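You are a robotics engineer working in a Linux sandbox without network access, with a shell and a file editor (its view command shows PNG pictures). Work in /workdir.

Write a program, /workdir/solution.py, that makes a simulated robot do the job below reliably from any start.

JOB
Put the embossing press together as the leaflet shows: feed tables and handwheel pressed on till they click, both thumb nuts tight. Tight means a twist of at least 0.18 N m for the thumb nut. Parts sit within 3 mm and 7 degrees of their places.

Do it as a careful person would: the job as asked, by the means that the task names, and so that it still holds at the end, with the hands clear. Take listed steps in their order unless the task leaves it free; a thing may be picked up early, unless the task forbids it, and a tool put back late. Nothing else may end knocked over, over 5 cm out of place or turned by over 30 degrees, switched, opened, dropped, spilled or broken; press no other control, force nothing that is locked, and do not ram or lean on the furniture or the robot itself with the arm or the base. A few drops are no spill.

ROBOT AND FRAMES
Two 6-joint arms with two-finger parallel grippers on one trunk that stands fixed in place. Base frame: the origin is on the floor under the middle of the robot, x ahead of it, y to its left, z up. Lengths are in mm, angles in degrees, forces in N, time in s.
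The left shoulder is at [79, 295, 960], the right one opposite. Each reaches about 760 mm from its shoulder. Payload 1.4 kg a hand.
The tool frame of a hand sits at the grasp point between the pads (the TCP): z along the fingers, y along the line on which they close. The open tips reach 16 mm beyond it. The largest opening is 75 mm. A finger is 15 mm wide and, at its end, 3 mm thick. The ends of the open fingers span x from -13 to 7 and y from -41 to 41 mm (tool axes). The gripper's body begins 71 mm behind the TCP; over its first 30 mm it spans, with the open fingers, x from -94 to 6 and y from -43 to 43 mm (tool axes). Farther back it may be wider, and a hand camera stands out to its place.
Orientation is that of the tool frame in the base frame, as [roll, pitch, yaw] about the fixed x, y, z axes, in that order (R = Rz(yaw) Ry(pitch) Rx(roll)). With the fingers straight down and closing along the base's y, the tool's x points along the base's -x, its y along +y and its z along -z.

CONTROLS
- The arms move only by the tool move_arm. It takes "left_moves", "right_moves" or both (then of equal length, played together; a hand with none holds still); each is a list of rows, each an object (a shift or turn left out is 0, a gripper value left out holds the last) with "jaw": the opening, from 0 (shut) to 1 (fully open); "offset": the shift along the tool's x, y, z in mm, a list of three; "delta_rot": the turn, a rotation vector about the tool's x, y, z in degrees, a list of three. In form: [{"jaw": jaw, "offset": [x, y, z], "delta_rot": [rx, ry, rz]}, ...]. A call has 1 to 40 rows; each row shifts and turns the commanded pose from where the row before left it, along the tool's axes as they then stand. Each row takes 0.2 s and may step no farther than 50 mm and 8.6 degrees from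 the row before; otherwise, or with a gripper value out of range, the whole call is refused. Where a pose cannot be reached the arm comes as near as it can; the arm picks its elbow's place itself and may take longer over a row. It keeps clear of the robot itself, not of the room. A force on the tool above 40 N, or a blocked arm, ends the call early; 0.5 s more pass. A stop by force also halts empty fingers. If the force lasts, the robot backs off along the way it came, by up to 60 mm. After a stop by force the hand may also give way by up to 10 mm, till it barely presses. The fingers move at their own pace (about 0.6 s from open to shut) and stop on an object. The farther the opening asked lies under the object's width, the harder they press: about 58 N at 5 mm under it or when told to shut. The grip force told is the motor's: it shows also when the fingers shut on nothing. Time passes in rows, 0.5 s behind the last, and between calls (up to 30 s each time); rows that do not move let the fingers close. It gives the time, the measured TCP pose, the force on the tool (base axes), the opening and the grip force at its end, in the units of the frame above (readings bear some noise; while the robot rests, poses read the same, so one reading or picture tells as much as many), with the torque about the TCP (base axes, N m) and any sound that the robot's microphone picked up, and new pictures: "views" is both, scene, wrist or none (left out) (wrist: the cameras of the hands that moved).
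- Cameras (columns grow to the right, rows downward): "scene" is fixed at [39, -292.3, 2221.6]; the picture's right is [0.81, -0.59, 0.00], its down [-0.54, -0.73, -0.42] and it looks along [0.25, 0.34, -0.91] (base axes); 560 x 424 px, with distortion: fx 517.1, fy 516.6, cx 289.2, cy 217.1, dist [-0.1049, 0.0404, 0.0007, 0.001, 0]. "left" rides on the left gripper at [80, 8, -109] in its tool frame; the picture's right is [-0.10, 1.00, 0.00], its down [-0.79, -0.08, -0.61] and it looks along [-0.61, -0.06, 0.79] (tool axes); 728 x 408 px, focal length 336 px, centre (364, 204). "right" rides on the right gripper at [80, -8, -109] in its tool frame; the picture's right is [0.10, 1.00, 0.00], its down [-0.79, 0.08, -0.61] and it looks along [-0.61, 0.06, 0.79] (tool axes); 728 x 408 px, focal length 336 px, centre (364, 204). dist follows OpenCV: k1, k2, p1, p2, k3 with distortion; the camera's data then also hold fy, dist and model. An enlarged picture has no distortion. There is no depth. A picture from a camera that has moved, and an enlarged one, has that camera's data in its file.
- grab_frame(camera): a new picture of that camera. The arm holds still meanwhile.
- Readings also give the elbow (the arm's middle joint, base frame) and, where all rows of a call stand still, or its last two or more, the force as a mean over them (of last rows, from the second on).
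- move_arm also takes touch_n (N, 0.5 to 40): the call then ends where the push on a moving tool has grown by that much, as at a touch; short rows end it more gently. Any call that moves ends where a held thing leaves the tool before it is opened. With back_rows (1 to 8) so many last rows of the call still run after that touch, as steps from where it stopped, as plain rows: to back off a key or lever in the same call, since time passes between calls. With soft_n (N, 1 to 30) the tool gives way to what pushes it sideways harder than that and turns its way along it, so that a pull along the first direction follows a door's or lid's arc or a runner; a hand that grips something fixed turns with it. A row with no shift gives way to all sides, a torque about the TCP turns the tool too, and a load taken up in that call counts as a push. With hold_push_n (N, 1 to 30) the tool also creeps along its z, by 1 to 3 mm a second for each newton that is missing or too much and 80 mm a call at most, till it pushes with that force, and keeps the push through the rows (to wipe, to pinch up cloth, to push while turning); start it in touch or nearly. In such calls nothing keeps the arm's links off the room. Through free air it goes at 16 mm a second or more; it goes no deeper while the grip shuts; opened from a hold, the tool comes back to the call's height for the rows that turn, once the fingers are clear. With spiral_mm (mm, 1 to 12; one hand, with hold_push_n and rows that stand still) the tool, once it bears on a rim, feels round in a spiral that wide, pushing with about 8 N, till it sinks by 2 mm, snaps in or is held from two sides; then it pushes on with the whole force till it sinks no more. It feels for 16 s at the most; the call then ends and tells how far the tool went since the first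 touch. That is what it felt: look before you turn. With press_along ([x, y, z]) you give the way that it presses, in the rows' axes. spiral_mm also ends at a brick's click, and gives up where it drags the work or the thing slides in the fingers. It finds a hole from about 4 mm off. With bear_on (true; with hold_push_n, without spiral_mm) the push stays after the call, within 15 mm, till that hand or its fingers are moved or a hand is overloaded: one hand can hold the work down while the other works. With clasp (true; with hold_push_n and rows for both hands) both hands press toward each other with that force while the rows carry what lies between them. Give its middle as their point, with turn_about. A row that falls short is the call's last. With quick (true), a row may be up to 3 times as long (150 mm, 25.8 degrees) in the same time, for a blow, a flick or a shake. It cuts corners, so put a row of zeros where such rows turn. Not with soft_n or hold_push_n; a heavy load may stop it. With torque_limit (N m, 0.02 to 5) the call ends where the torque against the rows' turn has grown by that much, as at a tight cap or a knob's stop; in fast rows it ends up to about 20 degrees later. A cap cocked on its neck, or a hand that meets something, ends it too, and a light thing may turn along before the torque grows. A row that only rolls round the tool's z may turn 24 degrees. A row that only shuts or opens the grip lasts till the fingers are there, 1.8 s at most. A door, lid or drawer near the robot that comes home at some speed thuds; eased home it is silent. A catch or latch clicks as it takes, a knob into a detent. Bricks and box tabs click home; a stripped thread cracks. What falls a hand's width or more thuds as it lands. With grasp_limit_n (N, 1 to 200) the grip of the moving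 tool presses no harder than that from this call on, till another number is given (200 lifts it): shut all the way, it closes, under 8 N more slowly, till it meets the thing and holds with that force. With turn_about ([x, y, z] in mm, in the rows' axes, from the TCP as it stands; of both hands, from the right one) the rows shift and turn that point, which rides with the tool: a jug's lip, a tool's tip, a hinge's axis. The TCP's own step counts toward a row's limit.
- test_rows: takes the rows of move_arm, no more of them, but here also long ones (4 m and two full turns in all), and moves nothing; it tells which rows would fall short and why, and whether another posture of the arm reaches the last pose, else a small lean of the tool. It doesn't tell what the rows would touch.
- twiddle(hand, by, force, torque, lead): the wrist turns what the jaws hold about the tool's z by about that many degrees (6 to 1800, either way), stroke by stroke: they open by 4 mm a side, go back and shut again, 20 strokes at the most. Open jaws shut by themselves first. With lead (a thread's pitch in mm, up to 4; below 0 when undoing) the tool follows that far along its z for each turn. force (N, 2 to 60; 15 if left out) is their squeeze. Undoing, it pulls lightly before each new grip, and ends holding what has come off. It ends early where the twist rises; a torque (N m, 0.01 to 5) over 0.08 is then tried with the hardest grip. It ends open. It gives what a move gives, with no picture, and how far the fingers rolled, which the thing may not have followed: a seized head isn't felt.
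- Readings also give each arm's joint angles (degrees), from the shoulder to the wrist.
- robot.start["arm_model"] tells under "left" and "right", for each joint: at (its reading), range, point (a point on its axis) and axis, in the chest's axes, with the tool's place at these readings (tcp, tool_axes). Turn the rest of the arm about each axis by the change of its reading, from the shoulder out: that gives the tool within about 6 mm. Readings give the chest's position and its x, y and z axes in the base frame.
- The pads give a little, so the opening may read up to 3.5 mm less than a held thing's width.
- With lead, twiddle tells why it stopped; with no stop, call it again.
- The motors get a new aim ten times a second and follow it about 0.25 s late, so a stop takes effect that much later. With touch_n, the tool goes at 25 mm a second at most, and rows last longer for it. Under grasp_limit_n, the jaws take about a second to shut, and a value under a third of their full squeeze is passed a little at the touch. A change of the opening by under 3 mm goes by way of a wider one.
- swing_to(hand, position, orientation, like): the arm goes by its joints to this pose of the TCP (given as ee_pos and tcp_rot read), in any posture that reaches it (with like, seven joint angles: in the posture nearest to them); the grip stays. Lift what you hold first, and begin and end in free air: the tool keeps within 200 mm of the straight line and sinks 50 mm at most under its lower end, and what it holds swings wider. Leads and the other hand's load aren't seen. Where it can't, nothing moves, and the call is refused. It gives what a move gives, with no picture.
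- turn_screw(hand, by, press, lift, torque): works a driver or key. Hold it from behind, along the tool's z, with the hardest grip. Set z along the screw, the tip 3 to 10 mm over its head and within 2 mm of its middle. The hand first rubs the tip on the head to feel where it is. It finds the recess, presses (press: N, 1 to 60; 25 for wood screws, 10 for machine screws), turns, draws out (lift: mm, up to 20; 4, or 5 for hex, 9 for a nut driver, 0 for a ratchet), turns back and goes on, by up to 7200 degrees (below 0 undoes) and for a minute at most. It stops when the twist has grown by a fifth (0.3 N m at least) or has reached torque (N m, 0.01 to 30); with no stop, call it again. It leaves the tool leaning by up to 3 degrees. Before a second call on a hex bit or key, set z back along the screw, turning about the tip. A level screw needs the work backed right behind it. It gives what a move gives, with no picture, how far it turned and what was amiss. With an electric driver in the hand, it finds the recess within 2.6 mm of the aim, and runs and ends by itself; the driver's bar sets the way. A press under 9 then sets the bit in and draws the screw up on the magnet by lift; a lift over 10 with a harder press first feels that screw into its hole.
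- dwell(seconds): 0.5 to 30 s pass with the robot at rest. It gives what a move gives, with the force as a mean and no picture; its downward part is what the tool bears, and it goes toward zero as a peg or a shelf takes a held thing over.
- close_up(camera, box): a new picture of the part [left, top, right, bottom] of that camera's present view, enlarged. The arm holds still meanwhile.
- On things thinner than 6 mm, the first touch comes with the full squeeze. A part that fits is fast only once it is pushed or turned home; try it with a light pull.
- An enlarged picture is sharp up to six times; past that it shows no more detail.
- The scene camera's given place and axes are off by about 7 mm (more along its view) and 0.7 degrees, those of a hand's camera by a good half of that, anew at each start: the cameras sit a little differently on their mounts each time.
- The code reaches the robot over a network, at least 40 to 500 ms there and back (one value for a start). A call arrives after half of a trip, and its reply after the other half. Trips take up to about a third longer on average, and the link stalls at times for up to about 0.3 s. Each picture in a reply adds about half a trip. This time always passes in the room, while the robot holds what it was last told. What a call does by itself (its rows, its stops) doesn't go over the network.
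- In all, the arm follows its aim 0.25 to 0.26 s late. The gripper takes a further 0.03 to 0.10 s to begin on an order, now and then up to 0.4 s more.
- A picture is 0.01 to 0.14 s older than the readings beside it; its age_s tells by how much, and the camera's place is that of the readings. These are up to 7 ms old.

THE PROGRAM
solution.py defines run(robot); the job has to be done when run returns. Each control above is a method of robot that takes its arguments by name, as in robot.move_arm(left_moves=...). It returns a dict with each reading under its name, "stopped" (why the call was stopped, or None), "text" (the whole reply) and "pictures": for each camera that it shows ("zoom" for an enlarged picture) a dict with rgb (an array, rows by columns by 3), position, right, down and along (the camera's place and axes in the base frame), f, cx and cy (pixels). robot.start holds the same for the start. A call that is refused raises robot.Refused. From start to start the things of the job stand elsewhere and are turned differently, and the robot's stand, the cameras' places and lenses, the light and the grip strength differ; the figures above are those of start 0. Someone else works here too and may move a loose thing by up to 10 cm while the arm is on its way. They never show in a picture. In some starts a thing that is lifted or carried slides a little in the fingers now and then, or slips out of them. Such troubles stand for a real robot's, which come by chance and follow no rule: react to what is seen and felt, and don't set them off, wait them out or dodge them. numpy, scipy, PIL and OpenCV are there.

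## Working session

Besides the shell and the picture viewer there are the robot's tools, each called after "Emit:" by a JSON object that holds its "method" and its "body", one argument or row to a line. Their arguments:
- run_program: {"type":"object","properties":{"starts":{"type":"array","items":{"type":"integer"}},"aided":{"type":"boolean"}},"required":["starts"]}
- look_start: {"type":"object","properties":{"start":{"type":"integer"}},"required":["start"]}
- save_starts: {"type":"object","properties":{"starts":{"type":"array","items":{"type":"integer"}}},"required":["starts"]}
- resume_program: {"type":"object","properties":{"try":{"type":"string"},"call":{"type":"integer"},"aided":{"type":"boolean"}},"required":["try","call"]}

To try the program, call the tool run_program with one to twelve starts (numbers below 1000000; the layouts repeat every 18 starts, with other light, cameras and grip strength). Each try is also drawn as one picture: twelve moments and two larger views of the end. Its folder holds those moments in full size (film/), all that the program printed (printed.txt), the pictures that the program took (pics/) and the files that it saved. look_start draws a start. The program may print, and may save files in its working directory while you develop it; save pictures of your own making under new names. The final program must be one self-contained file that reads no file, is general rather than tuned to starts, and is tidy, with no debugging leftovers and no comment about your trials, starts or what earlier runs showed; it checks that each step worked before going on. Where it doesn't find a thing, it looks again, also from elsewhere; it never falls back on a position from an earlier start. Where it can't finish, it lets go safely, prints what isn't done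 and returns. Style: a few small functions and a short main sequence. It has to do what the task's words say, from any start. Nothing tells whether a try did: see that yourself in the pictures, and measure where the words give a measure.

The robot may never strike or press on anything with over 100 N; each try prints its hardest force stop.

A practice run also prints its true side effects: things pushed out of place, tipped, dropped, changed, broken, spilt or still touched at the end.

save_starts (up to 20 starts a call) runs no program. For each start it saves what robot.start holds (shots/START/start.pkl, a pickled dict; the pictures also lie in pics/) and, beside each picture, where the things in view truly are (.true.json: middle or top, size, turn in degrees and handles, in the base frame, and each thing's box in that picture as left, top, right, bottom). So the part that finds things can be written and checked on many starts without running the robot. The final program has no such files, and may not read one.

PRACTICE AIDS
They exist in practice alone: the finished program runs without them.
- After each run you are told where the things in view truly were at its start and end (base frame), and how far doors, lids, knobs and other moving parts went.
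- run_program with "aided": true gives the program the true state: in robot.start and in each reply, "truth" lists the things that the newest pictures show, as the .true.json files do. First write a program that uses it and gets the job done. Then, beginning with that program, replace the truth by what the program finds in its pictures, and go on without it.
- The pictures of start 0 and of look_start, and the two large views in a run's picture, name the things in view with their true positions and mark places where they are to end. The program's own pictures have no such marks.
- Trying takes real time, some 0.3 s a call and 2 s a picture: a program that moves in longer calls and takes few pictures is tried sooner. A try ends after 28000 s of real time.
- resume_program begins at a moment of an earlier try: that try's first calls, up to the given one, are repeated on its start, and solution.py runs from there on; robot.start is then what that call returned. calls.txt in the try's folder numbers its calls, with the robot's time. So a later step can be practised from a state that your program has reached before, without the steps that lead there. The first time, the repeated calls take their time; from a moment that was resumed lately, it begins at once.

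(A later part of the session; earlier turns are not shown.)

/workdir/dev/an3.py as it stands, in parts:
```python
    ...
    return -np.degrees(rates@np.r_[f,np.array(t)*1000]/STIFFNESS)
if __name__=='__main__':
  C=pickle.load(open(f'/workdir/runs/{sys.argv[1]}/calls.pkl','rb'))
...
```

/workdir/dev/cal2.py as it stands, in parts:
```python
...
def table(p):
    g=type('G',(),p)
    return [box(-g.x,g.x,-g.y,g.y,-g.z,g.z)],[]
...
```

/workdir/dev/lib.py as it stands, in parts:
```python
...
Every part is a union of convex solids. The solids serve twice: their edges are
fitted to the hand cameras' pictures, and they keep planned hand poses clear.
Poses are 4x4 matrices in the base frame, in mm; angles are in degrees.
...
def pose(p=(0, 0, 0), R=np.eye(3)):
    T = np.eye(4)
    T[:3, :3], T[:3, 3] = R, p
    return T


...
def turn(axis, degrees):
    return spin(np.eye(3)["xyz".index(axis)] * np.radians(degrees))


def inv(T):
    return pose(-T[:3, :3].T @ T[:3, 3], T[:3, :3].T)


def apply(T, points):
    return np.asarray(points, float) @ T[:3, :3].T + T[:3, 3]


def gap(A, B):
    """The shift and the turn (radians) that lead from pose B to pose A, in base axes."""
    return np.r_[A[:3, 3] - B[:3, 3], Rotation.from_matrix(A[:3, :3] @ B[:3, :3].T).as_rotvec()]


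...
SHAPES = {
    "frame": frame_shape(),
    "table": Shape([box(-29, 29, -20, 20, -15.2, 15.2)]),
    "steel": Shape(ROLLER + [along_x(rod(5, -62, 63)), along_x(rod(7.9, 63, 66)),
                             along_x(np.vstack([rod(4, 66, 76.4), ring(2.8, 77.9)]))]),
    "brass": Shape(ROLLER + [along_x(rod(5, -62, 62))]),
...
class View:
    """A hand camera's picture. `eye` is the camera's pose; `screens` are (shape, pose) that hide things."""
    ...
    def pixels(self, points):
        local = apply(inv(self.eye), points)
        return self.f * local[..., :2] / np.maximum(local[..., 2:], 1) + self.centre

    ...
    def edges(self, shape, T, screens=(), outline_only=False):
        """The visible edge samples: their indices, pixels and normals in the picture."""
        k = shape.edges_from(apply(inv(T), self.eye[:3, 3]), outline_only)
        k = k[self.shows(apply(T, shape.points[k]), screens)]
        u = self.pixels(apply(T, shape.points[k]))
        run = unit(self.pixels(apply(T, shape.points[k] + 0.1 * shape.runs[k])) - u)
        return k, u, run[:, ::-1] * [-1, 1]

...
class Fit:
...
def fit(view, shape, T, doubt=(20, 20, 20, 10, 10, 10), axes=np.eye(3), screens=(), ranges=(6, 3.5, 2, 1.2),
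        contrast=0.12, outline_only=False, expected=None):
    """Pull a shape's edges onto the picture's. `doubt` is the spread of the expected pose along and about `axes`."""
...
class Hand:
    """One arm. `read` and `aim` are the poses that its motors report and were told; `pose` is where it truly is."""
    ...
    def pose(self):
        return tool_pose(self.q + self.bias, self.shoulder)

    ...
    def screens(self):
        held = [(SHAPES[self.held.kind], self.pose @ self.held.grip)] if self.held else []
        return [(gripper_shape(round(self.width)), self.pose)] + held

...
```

View /workdir/dev/a.png

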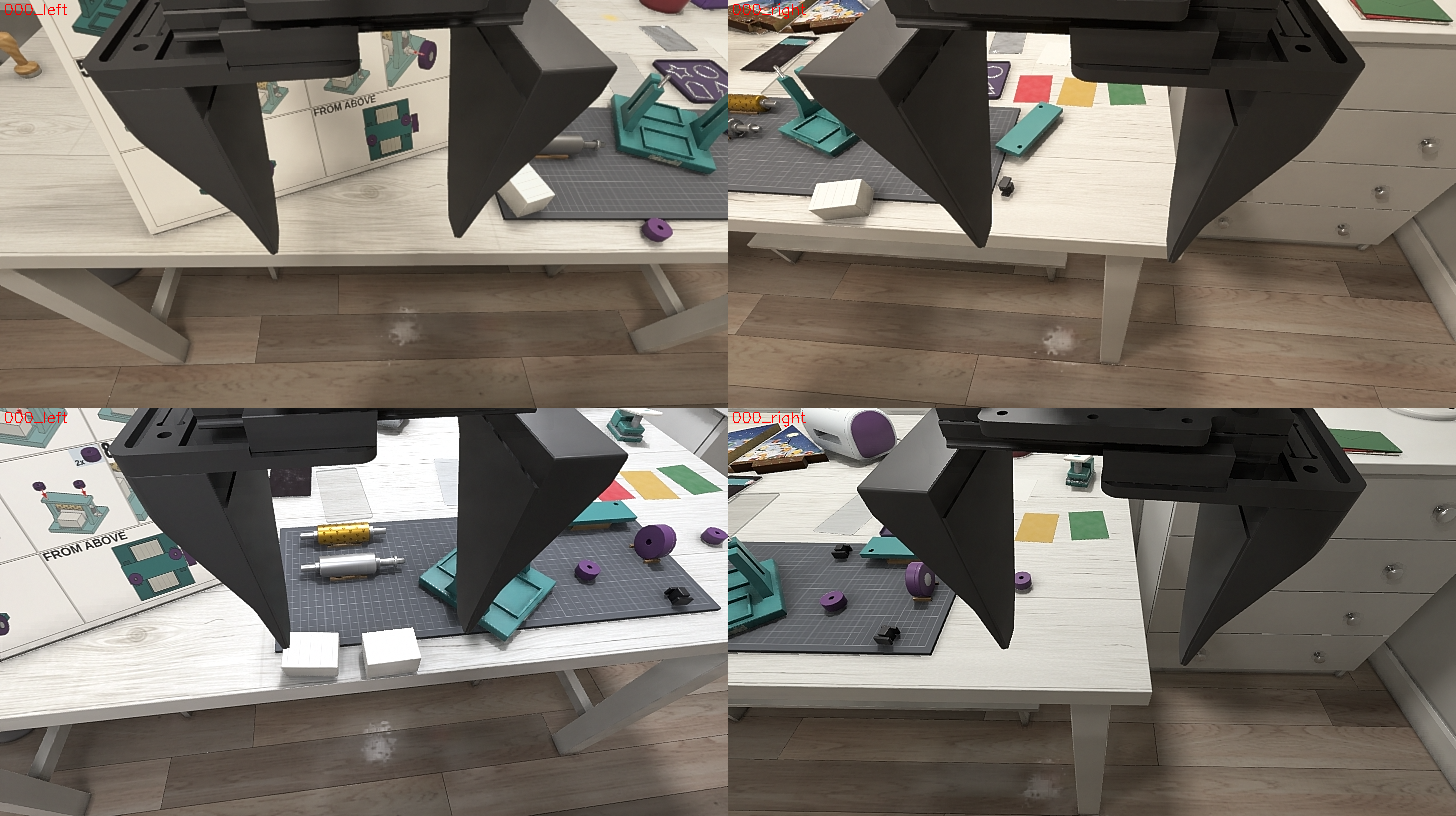

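```bash
cd /workdir && cat > src/30_search.py <<'E'


# ---------------------------------------------------------------- searching pictures

BOARD_HEIGHT = 766
CELL = 2.5      # mm, of the map of the table
MAP = np.stack(np.meshgrid(np.arange(150, 750, CELL), np.arange(-550, 550, CELL), BOARD_HEIGHT, indexing="ij"), -1)[:, :, 0]


def from_above(view, known=()):
    """The picture's colours on the map, and where on the map neither the hand nor a known thing is in the way."""
    free = np.ones(view.rgb.shape[:2], np.uint8)
    for shape, T in [*view.screens, *known]:
        for corners in shape.solids:
            outline = cv2.convexHull(view.pixels(apply(T, corners)).clip(-9999, 9999).astype(np.int32))
            cv2.fillConvexPoly(free, outline, 0)
    u = view.pixels(MAP).astype(np.float32)
    return cv2.remap(view.image, u, None, cv2.INTER_LINEAR), cv2.remap(cv2.erode(free, np.ones((5, 5))), u, None, 0) > 0


def blur(mask, mm):
    return cv2.GaussianBlur(mask.astype(np.float32), (0, 0), mm / CELL)


def peak(heat):
    return MAP[np.unravel_index(heat.argmax(), heat.shape)]


def on_board(points, board, margin=0):
    return (np.abs(apply(inv(board), points)[..., :2]) < SHAPES["board"].half[:2] + margin).all(-1)


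def spot_board(view):
    """The dark rectangle on the bright table."""
    colours, free = from_above(view)
    if free.mean() < 0.1:
        return Fit(np.eye(4))
    light = colours.mean(2) - np.percentile(colours.mean(2)[free], 90)
    grey = free & (np.ptp(colours - np.median(colours[free], axis=0), axis=2) < 0.22)
    dark = (grey & (light < -0.4) & (light > -1.3)) * 1.0 - (grey & (light > -0.3))
    fits = []
    for yaw in (-8, 0, 8):
        T = pose(MAP.mean((0, 1))) @ turn("z", yaw)
        pattern = 2.0 * on_board(MAP, T) - on_board(MAP, T, 40)
        heat = cv2.filter2D(dark, -1, pattern, borderType=cv2.BORDER_CONSTANT)
        fits.append(fit_board(view, pose(peak(heat)) @ turn("z", yaw)))
    return max(fits, key=lambda f: f.score)


def fit_board(view, T):
    return fit(view, SHAPES["board"], T, (40, 40, 30, 5, 5, 5), ranges=(20, 14, 9, 6, 4, 2.5, 1.5), contrast=0.5, outline_only=True)


def tints(colours, free, board):
    """Which places show each of the kit's colours."""
    inside, light = on_board(MAP, board), colours.mean(2)
    for area in (inside & free, ~inside & free):
        if area.any():
            light[area] -= np.median(light[area])
    light[~free] = 0
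    light -= (cv2.medianBlur((128 + 80 * light).clip(0, 255).astype(np.uint8), 41) - 128.0) / 80
    red, green, blue = (colours - np.median(colours[free], axis=0)).transpose(2, 0, 1)
    grey = np.ptp([red, green, blue], axis=0) < 0.25
    masks = {"teal": np.minimum(green, blue) - red > 0.3,
             "purple": (red - green > 0.1) & (blue - green > 0.15),
             "yellow": (red - blue > 0.45) & (green - blue > 0.25),
             "black": grey & (light < -0.3),
             "pale": grey & np.where(inside, light > 0.2, (abs(light) > 0.12) & (light > -0.7))}
    return {name: mask & free for name, mask in masks.items()}


def blobs(view, name, board, known, count):
    """The places near the board where most of a kind's colour lies together."""
    colours, free = from_above(view, known)
    if not free.any():
        return
    look, near = LOOKS[name], on_board(MAP, board, 130)
    mask = tints(colours, free, board)[look.tint] & near
    heat = blur(mask, look.size / 3) - blur(mask, look.size)
    for _ in range(count):
        if heat.max() < 0.13:
            return
        place, eye = peak(heat), view.eye[:3, 3]
        heat[np.linalg.norm(MAP - place, axis=2) < max(look.size, 30)] = 0
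        yield place + (eye - place) * look.middle / (eye - place)[2]


@dataclass
class Look:
    """How a kind of thing looks when it lies about."""
    tint: str
    size: float
    middle: float       # the height of its middle over the board
    rests: list         # the ways it can lie, each with the turn after which it looks the same


LEVEL = np.eye(4)
LOOKS = {
    "frame": Look("teal", 110, 25, [(LEVEL, 180)]),
    "bridge": Look("teal", 60, 15, [(LEVEL, 180)]),
    "wheel": Look("purple", 45, 24, [(LEVEL, 360)]),
    "nut": Look("purple", 28, 9, [(LEVEL, 30), (turn("x", 30), 360)]),
    "brass": Look("yellow", 45, 14, [(LEVEL, 180)]),
    "steel": Look("pale", 50, 14, [(LEVEL, 360)]),
    "table": Look("pale", 50, 15, [(LEVEL, 180)]),
    "block": Look("black", 24, 9, [(LEVEL, 180)]),
    "rest": Look("yellow", 45, 10, [(LEVEL, 180)]),
}
E
cat src/[0-8]*.py > dev/lib.py; cat > dev/t1.py <<'E'
import sys,pickle,json,time; sys.path.insert(0,'/workdir/dev')
from lib import *
np.set_printoptions(precision=1,suppress=True,linewidth=160)
class R: pass
def load(s):
    r=R(); r.start=pickle.load(open(f'/workdir/shots/{s}/start.pkl','rb')); T={}
    for c in ('left','right','scene'):
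        for t in json.load(open(f'/workdir/shots/{s}/pics/000_{c}.true.json')): T[(t['name'],*t['centre'])]=t
    return r,list(T.values())
def dots(im,v,shape,T,col,**k):
    for u in v.edges(shape,T,**k)[1]: cv2.circle(im,(int(u[0]*8),int(u[1]*8)),5,col,-1,cv2.LINE_AA,3)
if __name__=='__main__':
  ims=[]
  for s in range(18):
    r,truth=load(s)
    for side in ('left','right'):
        h=Hand(r,side); v=View(r.start['pictures'][side],h.pose@h.mount,h.screens()); t=time.time()
        b=spot_board(v); B=[t for t in truth if 'board' in t['name']]
        n=len(v.edges(SHAPES['board'],b.T,outline_only=True)[0])
        print(s,side,round(b.score,2),n,b.T[:3,3],np.degrees(gap(b.T,np.eye(4))[3:]),B and B[0]['centre'],round(time.time()-t,1))
        im=v.rgb[:,:,::-1].copy(); dots(im,v,SHAPES['board'],b.T,(0,0,255),outline_only=True); ims.append(cv2.resize(im[::-1,::-1],None,fx=.4,fy=.4,interpolation=cv2.INTER_AREA))
  cv2.imwrite('dev/a.png',np.vstack([np.hstack(ims[i:i+6]) for i in range(0,36,6)]))
E
python3 dev/t1.py
```

```text
Traceback (most recent call last):
  File "/workdir/dev/t1.py", line 15, in <module>
    r,truth=load(s)
            ~~~~^^^
  File "/workdir/dev/t1.py", line 8, in load
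    for t in json.load(open(f'/workdir/shots/{s}/pics/000_{c}.true.json')): T[(t['name'],*t['centre'])]=t
                                                                               ~^^^^^^^^
TypeError: string indices must be integers, not 'str'
```

View /workdir/dev/a.png

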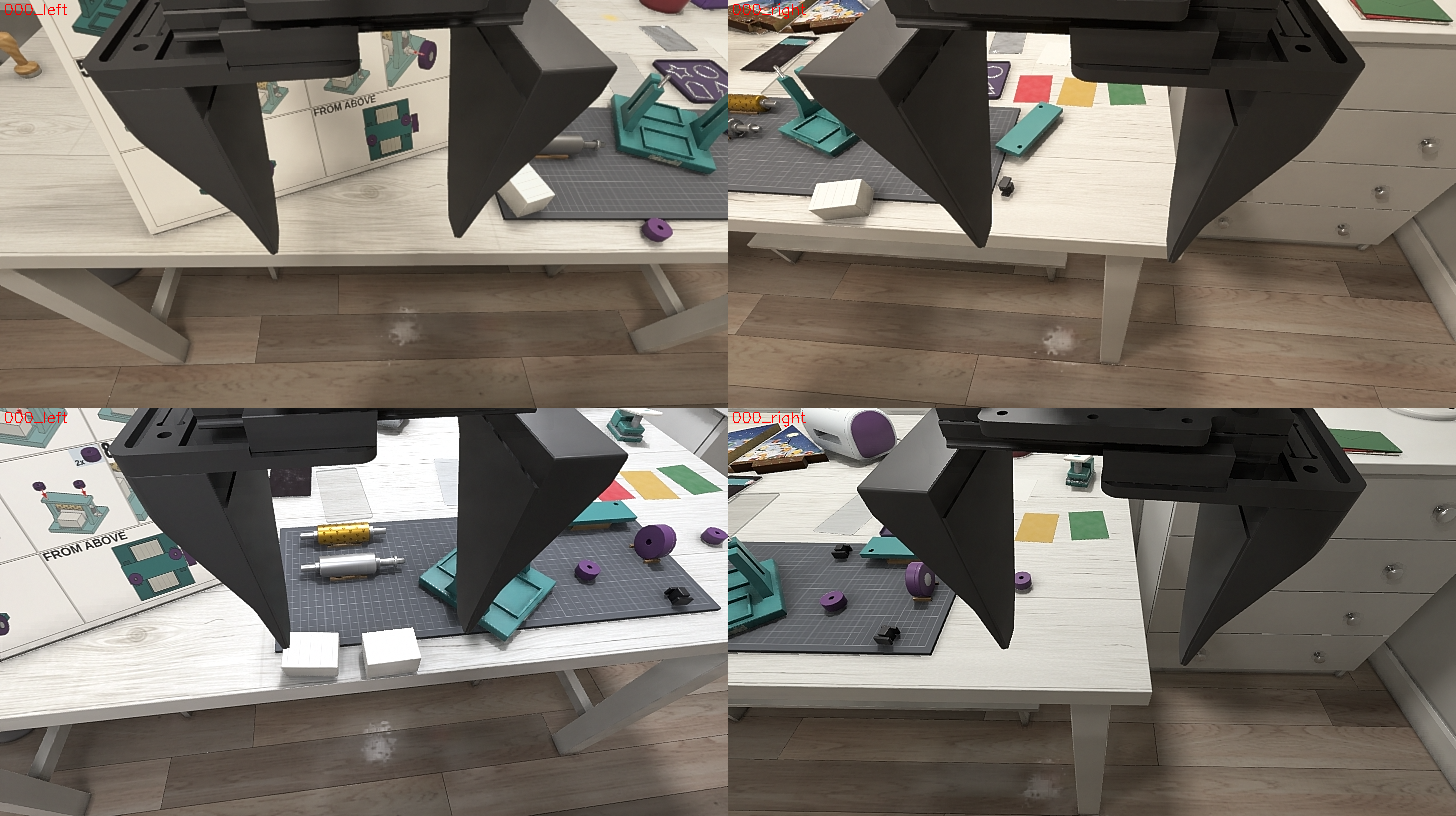

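```bash
cd /workdir && sed -i "s/000_{c}.true.json')): T/000_{c}.true.json'))['things']: T/" dev/t1.py && python3 dev/t1.py
```

```text
0 left 0.54 271 [464.9 112.8 764.1] [-0.1 -3.6  3.3] [445.0, 100.0, 765.0] 0.3
0 right 0.62 117 [410.1  71.1 757.2] [-7.1 -2.9  3.8] [445.0, 100.0, 765.0] 0.1
1 left 0.51 254 [390.8  38.2 766.1] [-1.  -1.8 -5.4] [395.0, 50.0, 765.0] 0.2
1 right 0.58 219 [403.3  76.5 785.9] [ 2.4 -3.9  2.6] [395.0, 50.0, 765.0] 0.1
2 left 0.49 117 [510.5   5.4 768.7] [ 1.3 -0.9 -4.8] [] 0.1
2 right 0.42 131 [ 266.  -263.1  763.2] [2.9 0.3 3.6] [] 0.2
3 left 0.59 123 [497.7 -39.2 766.4] [ 3.3 -0.3  3.6] [] 0.1
3 right 0.5 150 [512.5 -49.3 763.4] [-1.7 -1.1 -4. ] [] 0.1
4 left 0.63 151 [395.6 -36.6 749.4] [1.9 0.9 0.1] [395.0, -50.0, 765.0] 0.1
4 right 0.48 196 [404.1 -36.4 780.8] [-2.9 -1.  -2.6] [395.0, -50.0, 765.0] 0.1
5 left 0.55 223 [408.6  51.  769.3] [-0.8 -0.6  1.8] [395.0, 50.0, 765.0] 0.1
5 right 0.5 134 [349.8  66.5 751. ] [-0.4  3.8  2.6] [395.0, 50.0, 765.0] 0.1
6 left 0.55 270 [391.3  49.1 761.7] [-1.3 -0.  -0.8] [395.0, 50.0, 765.0] 0.2
6 right 0.58 256 [384.6  57.9 769.7] [-4.1  1.3 -0.2] [395.0, 50.0, 765.0] 0.2
7 left 0.52 252 [456.2  95.9 768.7] [-1.4 -4.8 -2.1] [445.0, 100.0, 765.0] 0.2
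7 right 0.62 125 [419.9  84.1 764.4] [-4.4  0.6  1.1] [445.0, 100.0, 765.0] 0.1
8 left 0.51 231 [397.6  43.3 765.8] [ 1.2 -2.6 -4.5] [395.0, 50.0, 765.0] 0.2
8 right 0.46 218 [404.5  61.2 772.9] [ 1.2 -2.3 -0. ] [395.0, 50.0, 765.0] 0.2
9 left 0.72 128 [ 436.7 -114.8  766.3] [-0.7  1.  -0.3] [445.0, -100.0, 765.0] 0.1
9 right 0.49 270 [438.8 -85.7 774.3] [-3.7  0.6 -1.9] [445.0, -100.0, 765.0] 0.2
10 left 0.46 248 [429.6 104.8 747.5] [-1.4  2.7 -0.4] [445.0, 100.0, 765.0] 0.2
10 right 0.57 248 [426.8 120.5 771.3] [-2.   1.8  1. ] [445.0, 100.0, 765.0] 0.2
11 left 0.61 262 [458.   60.8 763.9] [ 2.  -1.7  1.3] [445.0, 50.0, 765.0] 0.1
11 right 0.6 262 [438.8  61.2 763.6] [1.1 1.2 1.5] [445.0, 50.0, 765.0] 0.1
12 left 0.55 175 [347.5 -18.5 776.7] [-3.5 -0.6  0.3] [345.0, 0.0, 765.0] 0.1
12 right 0.6 275 [349.2 -16.3 760.6] [-2.3  0.6 -1. ] [345.0, 0.0, 765.0] 0.2
13 left 0.58 263 [430.8 -14.8 758.9] [-1.5  2.  -3.5] [445.0, 0.0, 765.0] 0.2
13 right 0.64 101 [ 171.3 -269.6  765.6] [ 2.2  0.2 -0.3] [445.0, 0.0, 765.0] 0.1
14 left 0.55 240 [329.1 -63.  766.3] [-0.9  0.8 -6.2] [345.0, -50.0, 765.0] 0.2
14 right 0.55 146 [350.7 -23.  775.3] [ 1.7 -1.  -2.2] [345.0, -50.0, 765.0] 0.1
15 left 0.43 226 [ 440.5 -109.1  763.5] [-2.8 -0.1 -1.3] [445.0, -100.0, 765.0] 0.2
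15 right 0.5 244 [435.7 -82.9 780.2] [-3.1  0.4  0.2] [445.0, -100.0, 765.0] 0.2
16 left 0.6 225 [554.6  59.3 763. ] [ 0.7 -1.   1.1] [545.0, 50.0, 765.0] 0.2
16 right 0.56 151 [495.3 -13.1 743.2] [-2.3  4.9  3. ] [545.0, 50.0, 765.0] 0.2
17 left 0.58 234 [414.7 -49.7 768.2] [-0.6 -0.7  4.8] [395.0, -50.0, 765.0] 0.2
17 right 0.63 259 [385.2 -37.9 765.7] [1.  0.9 3.7] [395.0, -50.0, 765.0] 0.2
```

View /workdir/dev/a.png

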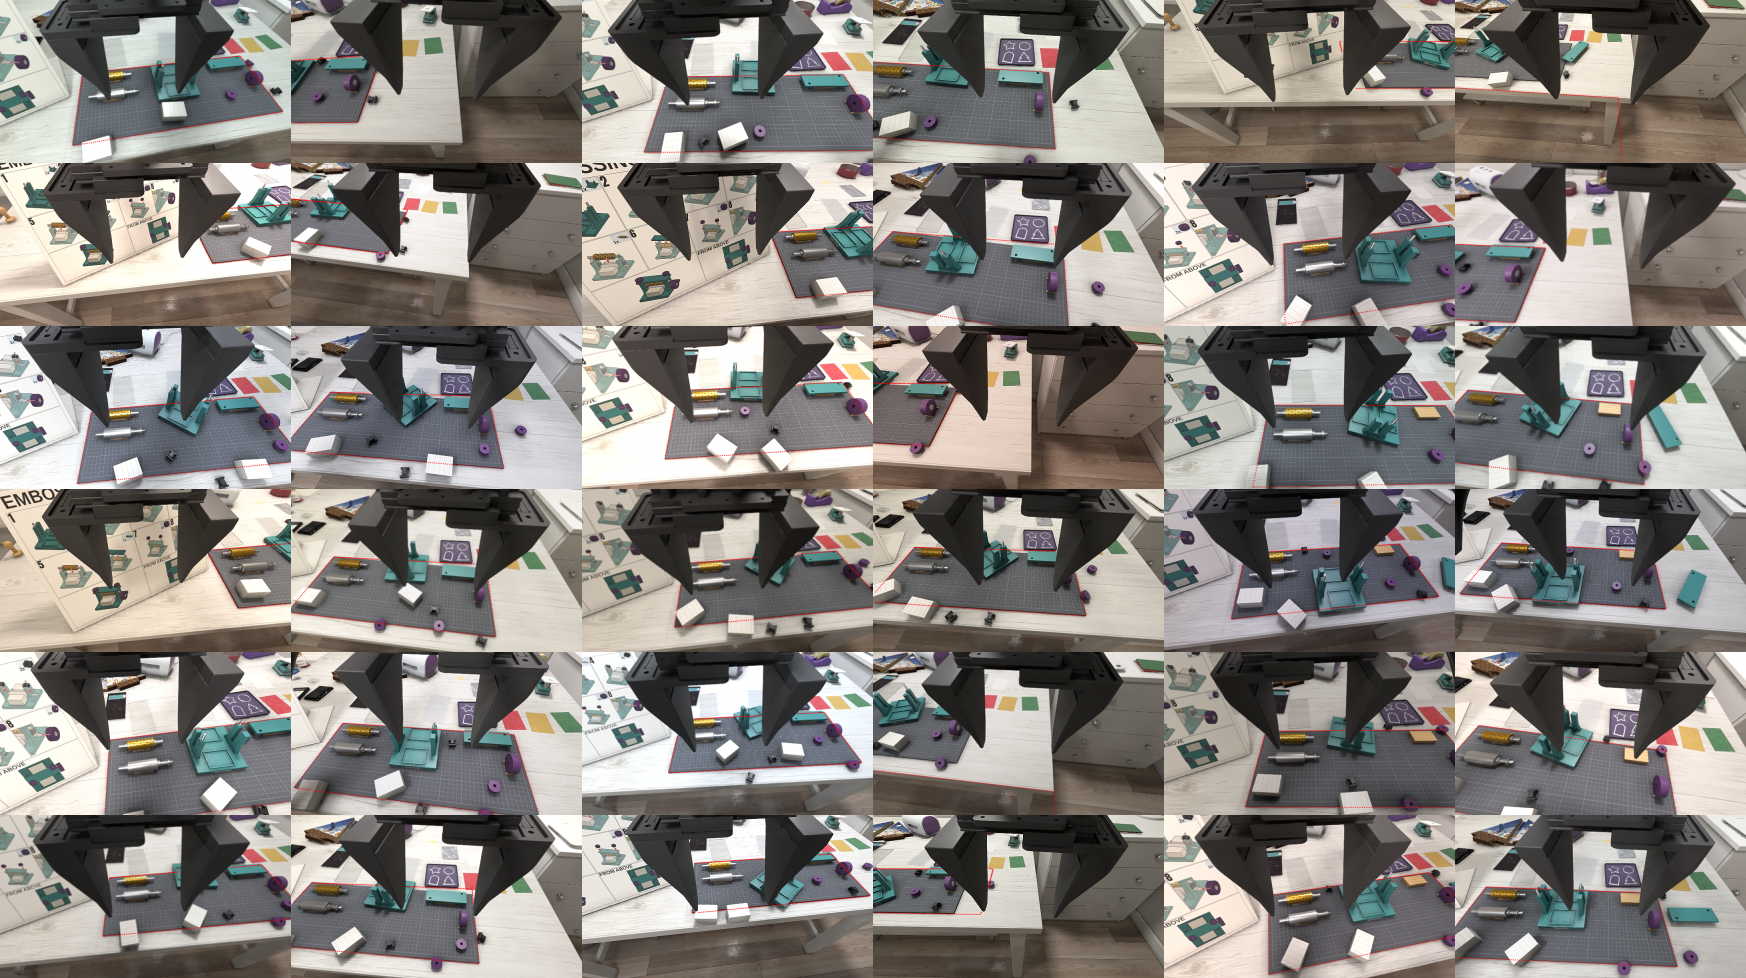

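```bash
cd /workdir && sed -n '/^def run(robot)/,$p' runs/013_start174/solution.py | cut -c1-420; grep -v "   land" runs/013_start48/log.txt | cut -c1-180 | head -20;  grep -v "   land" runs/013_start84/log.txt | cut -c1-180 | sed -n '14,60p'
```

```text
def run(robot):
    L, R = H = setup(robot); k = START//18; park(L); park(R)
    if k in (0, 1, 8):
        calib(L, (0,-90))
        for name, seat in (('t1', turn('z',180)@SEAT['table']), ('t2', SEAT['table'])):
            p = W.P[name]; h, g, seat = choose([L], p, seat); pick(h, p, g); goal = bring(h, p, seat, name)
            for rep in range(3):
                if k == 1:
                    arm = 49-g.width/2; D = lambda z, back, t: dipped(h, p, seat, z, t, back, arm); t = np.degrees(3/arm)
                    land(h, D(7, 2.5, t), 3); measure(h, p, seat, 'hover')
                    h.glide([D(1.5, 2.5, t), D(1.5, -2.5, t), D(.5, -2.5, 0)], 2, 2); h.glide([goal(-1)], 2, push=-UP*2); log('DIP', off(h, p, seat), h.force)
                else: peck(h, p, seat, goal, 5)
                measure(h, p, seat, name+'in')
            press(h, p, seat, UP, (5,10,15,20,25,30,35))
            measure(h, p, seat, name+'d'); letgo(h, p, seat, g)
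    if k in (2, 9):
        calib(R, (0,90)); F = W.frame.T
        G = shift(50,0,66)@turn('z',90)@DOWN
        G = min((G, G@turn('z',180)), key=lambda G: -R.margin(F@G)); log(R.solve(F@G))
        travel(R, F@shift(z=70)@G, 36); land(R, F@G, side=1); R.follow([], opening=0, rest=3); log('shut', R.width, R.force)
        f0 = inv(R.pose)@F
        def see(tag):
            v = R.look(apply(R.pose@f0, SHAPES['frame'].corners), 15); f = find(v, SHAPES['frame'], R.pose@f0, 40); draw(v, [(SHAPES['frame'], f.T)], tag); log(tag, round(f.score,2), 'frame', six(gap(f.T, F)), 'in hand', six(gap(inv(R.pose)@f.T, f0)))
        def carry(T, w, step=6):
            tool = T@inv(f0); R.glide([R.pose, R.pose, tool], step, 3, push=UP*w, twist=np.cross(T[:3,3]-tool[:3,3], UP*w), rest=1); log('carry', w, six(gap(R.pose@f0, T)), R.force, R.reply['right_torque'])
        w = 12 if k == 2 else 16
        for ww in (4,8,12,14,16,18): carry(moved(F, UP*3), ww)
        see('lifted')
        carry(moved(F, [30,0,2]), w); carry(moved(F, [30,0,2]), w); see('moved')
        carry(moved(F, [30,0,2])@turn('z',-45), w); carry(moved(F, [10,50,2])@turn('z',-45), w); see('turned')
        R.glide([R.pose]*4); R.follow([], opening=40, rest=3); R.glide([moved(R.pose, UP*70)], 15); see('end')
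    if k == 3:
        calib(R, (0,90)); park(R); calib(L, (0,-90))
        roller([L], 'steel'); park(L); simple([R], 'b1', SEAT['block']); park(R); roller([L], 'brass')
    if k in (4, 6):
        calib(R, (0,90)); simple([R], 'bridge', SEAT['bridge'])
        p = W.P['n1']; h, g, seat = choose([R], p, SEAT['nut']); pick(h, p, g); goal = bring(h, p, seat, 'n1')
        peck(h, p, seat, goal, 5); e = measure(h, p, seat, 'n1c'); z = e[2]
        def at(yaw, z): return pose(apply(W.frame.T, SEAT['nut'][:3,3]+[0,0,z]))@turn('z', yaw)@g.T
        yaws = [y for y in range(-180, 180, 5)]; rolls = [h.solve(at(y, z))[5] for y in yaws]
        y0 = min(yaws, key=lambda y: abs(h.solve(at(y, z))[5]+90)); log('y0', y0, h.solve(at(y0, z)), h.solve(at(y0-180, z)))
        now = np.degrees(np.arctan2(*(-h.pose[:3,0])[1::-1])); now = y0-(y0-now+20) % 360+20
        arc = lambda a, b, z: [at(y, z) for y in np.linspace(a, b, int(abs(a-b)/7)+2)]
        for i in range(14):
            h.glide(arc(now, y0-180, z-.5), 20, 8, push=-UP*2, rest=1); log('TURN', i, h.reply['t'], off(h, p, seat), h.force, h.reply['right_torque'], h.width)
            h.follow([], opening=48, rest=2); h.glide(arc(y0-180, y0, z), 20, 8); now = y0
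            v = h.look(apply(W.frame.T@seat, box(-35,35,-35,35,-40,15))); f = find(v, SHAPES['frame'], W.frame.T, 30, screens=W.seated()+[(p.shape, W.frame.T@seat)], doubt=(3,3,3,1,1,1)); n = fit(v, p.shape, moved(f.T@seat, UP*z), (.5,.5,3,2,2,.1))
            z = gap(inv(f.T)@n.T, seat)[2]
            log(' frame', round(f.score,2), six(gap(f.T, W.frame.T)), 'nut', round(n.score,2), six(gap(inv(f.T)@n.T, seat)), 'hand', six(gap(h.pose, at(y0, z)))); W.frame.T = f.T; draw(v, [(SHAPES['frame'], f.T), (p.shape, n.T)]+W.seated(), 'tw')
            h.follow([], opening=0, rest=3, grasp_limit_n=(8, 8, 8, 8, 8, 8, 8, 8, 8, 8, 12, 16, 22, 30)[i] if k == 4 else 200)
        letgo(h, p, seat, g)
    if k in (5, 7):
        calib(R, (0,90)); park(R); calib(L, (0,-90)); roller([L], 'steel'); park(L)
        b = W.P['b1']; h, g, _ = choose([R], b, SEAT['block']); pick(h, b, g); travel(h, moved(h.pose, [-60,80,0])); h.glide([moved(h.pose, -UP*(h.pose@b.grip)[2,3]+UP*777)], 15); h.follow([], opening=40, rest=2); b.T = h.pose@b.grip; b.grip = h.held = None
        way = W.frame.T[:3,0]; p = W.P['wheel']; h, g, seat = choose([R], p, SEAT['wheel'], way); pick(h, p, g); goal = bring(h, p, seat, 'wheel', way)
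        peck(h, p, seat, goal, 7, way); measure(h, p, seat, 'wheelc'); h.glide([goal(0)], 2); press(h, p, seat, way, (3,6,9,12,15,18,22)); measure(h, p, seat, 'wheeld')
        letgo(h, p, seat, g)
calib right 0 0.73 [  5.2  -11.66   1.04  -2.08  -0.07  -0.92] bias [ 0.39 -0.72  1.24 -1.68 -1.49 -0.49]
calib right 90 0.73 [ 0.88  1.6  -0.07  0.01  0.09 -0.39] bias [ 0.34 -0.9   1.49 -1.75 -1.47 -0.76]
[34.14 44.45 76.88 59.83  1.47 35.24]
shut 11.9 [-1.9  1.5  0.6]
carry 4 [-0.59  0.81 -1.71  0.1   0.1   0.1 ] [ 0.   2.  -6.9] [-0.53, 0.17, 0.07]
carry 8 [-0.9   0.8  -1.22  0.1   0.1   0.1 ] [  0.4   0.9 -12.1] [-0.62, 0.28, 0.04]
carry 12 [-1.02  1.02 -0.92  0.2   0.2   0.01] [ -0.5   1.3 -15.9] [-0.59, 0.08, 0.03]
carry 14 [-1.12  0.91 -0.62  0.2   0.2   0.01] [  0.6   1.  -16.7] [-0.74, 0.09, -0.02]
carry 16 [-1.73 -0.19 -0.01  0.01  0.4   0.  ] [ -1.1  -0.8 -17.8] [-0.76, 0.09, -0.03]
carry 18 [-1.52  0.01  0.47  0.11  0.3   0.  ] [ -0.4   0.7 -18.6] [-0.82, 0.04, -0.05]
lifted 0.69 frame [-0.45  1.69  4.03 -0.61  0.26 -0.7 ] in hand [-1.06  1.69 -0.55  0.72 -0.05  0.7 ]
carry 12 [-17.01  -2.91   0.65  -0.42   2.06   2.62] [-8.8 -6.2 -9.8] [-0.14, -0.23, 0.28]
carry 12 [-15.42  -2.26   0.76  -0.42   1.97   2.42] [ -6.2  -1.5 -11.1] [-0.39, -0.16, 0.33]
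moved 0.68 frame [16.11 -0.26  3.75 -0.67  0.8   2.08] in hand [-1.56  1.94 -1.04  0.27 -1.16  0.34]
carry 12 [-13.     2.65  -0.56  -0.12   1.76   3.19] [  3.1   2.6 -11.2] [-0.26, 0.4, 0.32]
carry 12 [ -0.18 -15.04   2.36  -1.99   0.78  -0.9 ] [-4.6 -6.8 -9.5] [0.07, 0.36, -0.11]
turned 0.69 frame [ 11.92  36.09   5.1   -2.11  -0.21 -46.16] in hand [-0.65  2.28 -0.79 -0.13 -0.12  0.27]
end 0.21 frame [ -3.65  17.52  68.77  -6.84  -1.92 -48.51] in hand [ -2.47 -13.86  -0.21   2.02  -3.44   2.37]
   off seat [-0.43  0.41  1.92  0.02 -0.    0.01]
open [-1.2 -0.7  0.7] []
up [-3.5 -2.8 -2.8] []
check 0.66 0.73 [-0.06  0.39  1.53  0.05 -0.16  0.01]
plan nut right 2.79 27.3 [-0.  0. 10.] z [-0.01  0.   -1.  ] x [ 0.78 -0.63 -0.01] [ 24.06  22.02 126.53  32.68   1.24  -0.92] [ 42.63  34.84  83.15  63.65   0.84 -97.85]
pick nut 0.63 [-1.27  0.46 -3.54 -0.3   0.27  0.13]
shut 26.1 52.3 [-0.2  0.9  1.8] [ 0.11 -1.19 -0.41 -0.05  0.07  0.5 ]
lifted 26.1 [-2.9 -1.3 -2.9] None
measure n1a 0.7 [-0.29  0.13 -0.81 -0.12  1.83 -0.  ] 0.7 [ 0.25 -3.2  -1.38 -0.42 -0.24 -0.  ]
   off seat [-2.56 -1.62 23.44  0.97 -0.64  0.11]
measure hover 0.72 [ 0.49 -0.12 -0.53  0.06  0.8  -0.  ] 0.71 [-0.29  0.05 -0.31 -0.23 -0.02  0.01]
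   off seat [ 0.93  0.7  13.27  0.43 -0.14  0.15]
PECK 0 [-0.29  0.45  5.75  0.04  0.17  0.06] [0.5 1.3 4.5]
measure n1c 0.75 [ 0.4  -0.   -0.65  0.04  2.31 -0.  ] 0.7 [-0.06  0.64  0.01  0.13 -0.03  0.06]
   off seat [ 0.41  0.83  6.48  1.85 -1.37 -0.  ]
y0 135 [ 42.75  34.89  81.9   64.44   1.24 -91.52] [30.79 37.64 77.45 66.14  1.24 76.52]
TURN 0 81.9 [ -0.91   2.29   5.48   4.47   4.21 174.11] [ 3.4  3.  -0.4] [0.13, -0.33, 0.05] 26.2
 frame 0.69 [-0.2   1.07  1.27 -0.01 -0.25 -0.01] nut 0.69 [ 0.04  0.28  4.96  0.43 -1.04 -0.  ] hand [ 1.3   2.5   4.27  0.4  -0.11 -0.08]
TURN 1 98.3 [  0.45   2.76   7.04   5.26   4.08 173.44] [4.7 3.9 1.8] [-0.04, 0.09, 0.07] 26.6
 frame 0.7 [-0.19  0.01  0.41 -0.09  0.04  0.02] nut 0.67 [ 0.11  0.18  4.02  0.88 -1.06 -0.01] hand [ 0.81  2.19  4.27  0.61 -0.32 -0.18]
TURN 2 114.6 [  1.13   3.6    6.84   5.07   4.13 173.62] [3.9 2.2 2.4] [0.0, 0.01, 0.06] 26.8
 frame 0.7 [ 0.25  0.   -0.18  0.01 -0.04 -0.08] nut 0.67 [ 0.13  0.22  3.6   0.23 -0.97 -0.  ] hand [ 1.85  2.45  3.21  0.4  -0.1  -0.28]
TURN 3 130.9 [  0.97   3.37   7.23   5.35   4.53 174.09] [2.8 3.1 0.6] [-0.01, -0.04, 0.09] 27.0
 frame 0.7 [-0.17 -0.06  0.01  0.04  0.03  0.04] nut 0.67 [ 0.09  0.11  3.25  0.14 -1.1  -0.  ] hand [ 1.43  2.48  3.24  0.4  -0.1  -0.38]
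TURN 4 147.4 [  1.27   3.75   5.95   4.76   4.55 173.64] [3.7 2.9 1.9] [0.0, 0.0, 0.02] 26.2
 frame 0.7 [-0.06  0.36 -0.11  0.01 -0.   -0.01] nut 0.67 [ 0.07  0.07  2.57  0.1  -0.92 -0.  ] hand [ 3.03  2.44  3.48  0.4   0.03 -0.08]
TURN 5 163.8 [  0.81   3.18   6.17   4.72   4.99 173.83] [3.5 2.7 1.6] [0.07, -0.07, 0.05] 26.2
 frame 0.69 [ 0.02 -0.11 -0.04 -0.08 -0.13  0.14] nut 0.66 [ 0.04  0.1   1.92  0.18 -0.76 -0.  ] hand [ 4.62  2.33  4.56  0.4  -0.11 -0.18]
TURN 6 181.2 [  0.56   2.85   5.53   5.26   5.21 173.49] [3.9 3.4 1.3] [-0.13, 0.15, 0.06] 26.4
 frame 0.7 [ 0.36 -0.41  0.17 -0.07 -0.13 -0.05] nut 0.67 [ 0.07  0.12  1.2   0.1  -1.02  0.  ] hand [ 4.18  2.15  5.02  0.47 -0.32 -0.08]
TURN 7 197.7 [  0.07   3.06   5.16   5.02   5.73 173.61] [3.6 2.9 1.8] [0.02, 0.0, 0.07] 26.5
 frame 0.69 [-0.33  0.25 -0.12  0.02  0.07  0.03] nut 0.66 [ 0.03  0.12  0.82  0.09 -0.88  0.  ] hand [ 5.    3.08  4.15  0.33 -0.18 -0.18]
TURN 8 214.2 [  0.08   3.02   3.83   4.98   5.83 173.78] [3.1 2.4 0.7] [0.07, -0.11, 0.08] 26.5
 frame 0.7 [ 0.06  0.09 -0.15  0.01  0.02 -0.01] nut 0.67 [ 0.06  0.16  0.51 -0.04 -0.82  0.  ] hand [ 4.58  3.35  4.62  0.4  -0.24 -0.38]
TURN 9 230.7 [  0.65   3.34   4.28   4.95   6.01 173.88] [3.9 2.2 1.7] [0.08, -0.06, 0.06] 26.1
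 frame 0.69 [-0.14  0.2   0.03  0.1   0.12 -0.01] nut 0.68 [ 0.03 -0.   -0.07  0.13 -0.68 -0.  ] hand [ 6.83  3.53  4.69  0.33 -0.04 -0.08]
TURN 10 247.2 [ -0.25   2.52   4.11   5.09   6.37 173.87] [4.3 2.3 2.3] [0.09, -0.16, 0.03] 26.4
 frame 0.69 [ 0.1  -0.3  -0.25 -0.1  -0.08  0.07] nut 0.67 [-0.01  0.07 -0.7   0.05 -0.71  0.  ] hand [ 7.67  2.7   4.91  0.4  -0.4  -0.08]
TURN 11 263.7 [ -0.78   2.01   3.58   5.8    6.   174.23] [3.3 2.7 1.4] [-0.03, 0.09, 0.15] 26.6
 frame 0.69 [ 0.38 -0.25  0.24  0.01 -0.11  0.08] nut 0.68 [-0.04  0.04 -1.01  0.23 -0.75 -0.  ] hand [ 6.54  3.11  5.64  0.25 -0.39 -0.28]
TURN 12 280.6 [  3.79   7.33   1.79   4.54   5.21 173.86] [ 2.4  1.  -0.5] [0.04, 0.0, 0.11] 26.2
 frame 0.7 [-0.01  0.39 -0.31  0.05  0.03 -0.06] nut 0.69 [-0.07  0.13 -1.16  0.22 -0.43 -0.  ] hand [ 8.21  3.2   5.66  0.33 -0.19 -0.28]
TURN 13 296.9 [ 10.94  14.55   2.26   2.67   2.92 172.47] [6.5 2.2 2.6] [-0.09, 0.05, 0.0] 8.1
 frame 0.69 [-0.05  0.34  0.41  0.03  0.01  0.07] nut 0.66 [-0.03  0.05 -1.18 -0.04 -0.8   0.  ] hand [ 7.72  2.8   5.73  0.4  -0.26 -0.28]
open [1.7 2.  0.9] []
up [ 1.   0.5 -1.8] []
check 0.71 0.78 [ 0.15  0.42 -0.74  0.07 -0.53  0.01]
```

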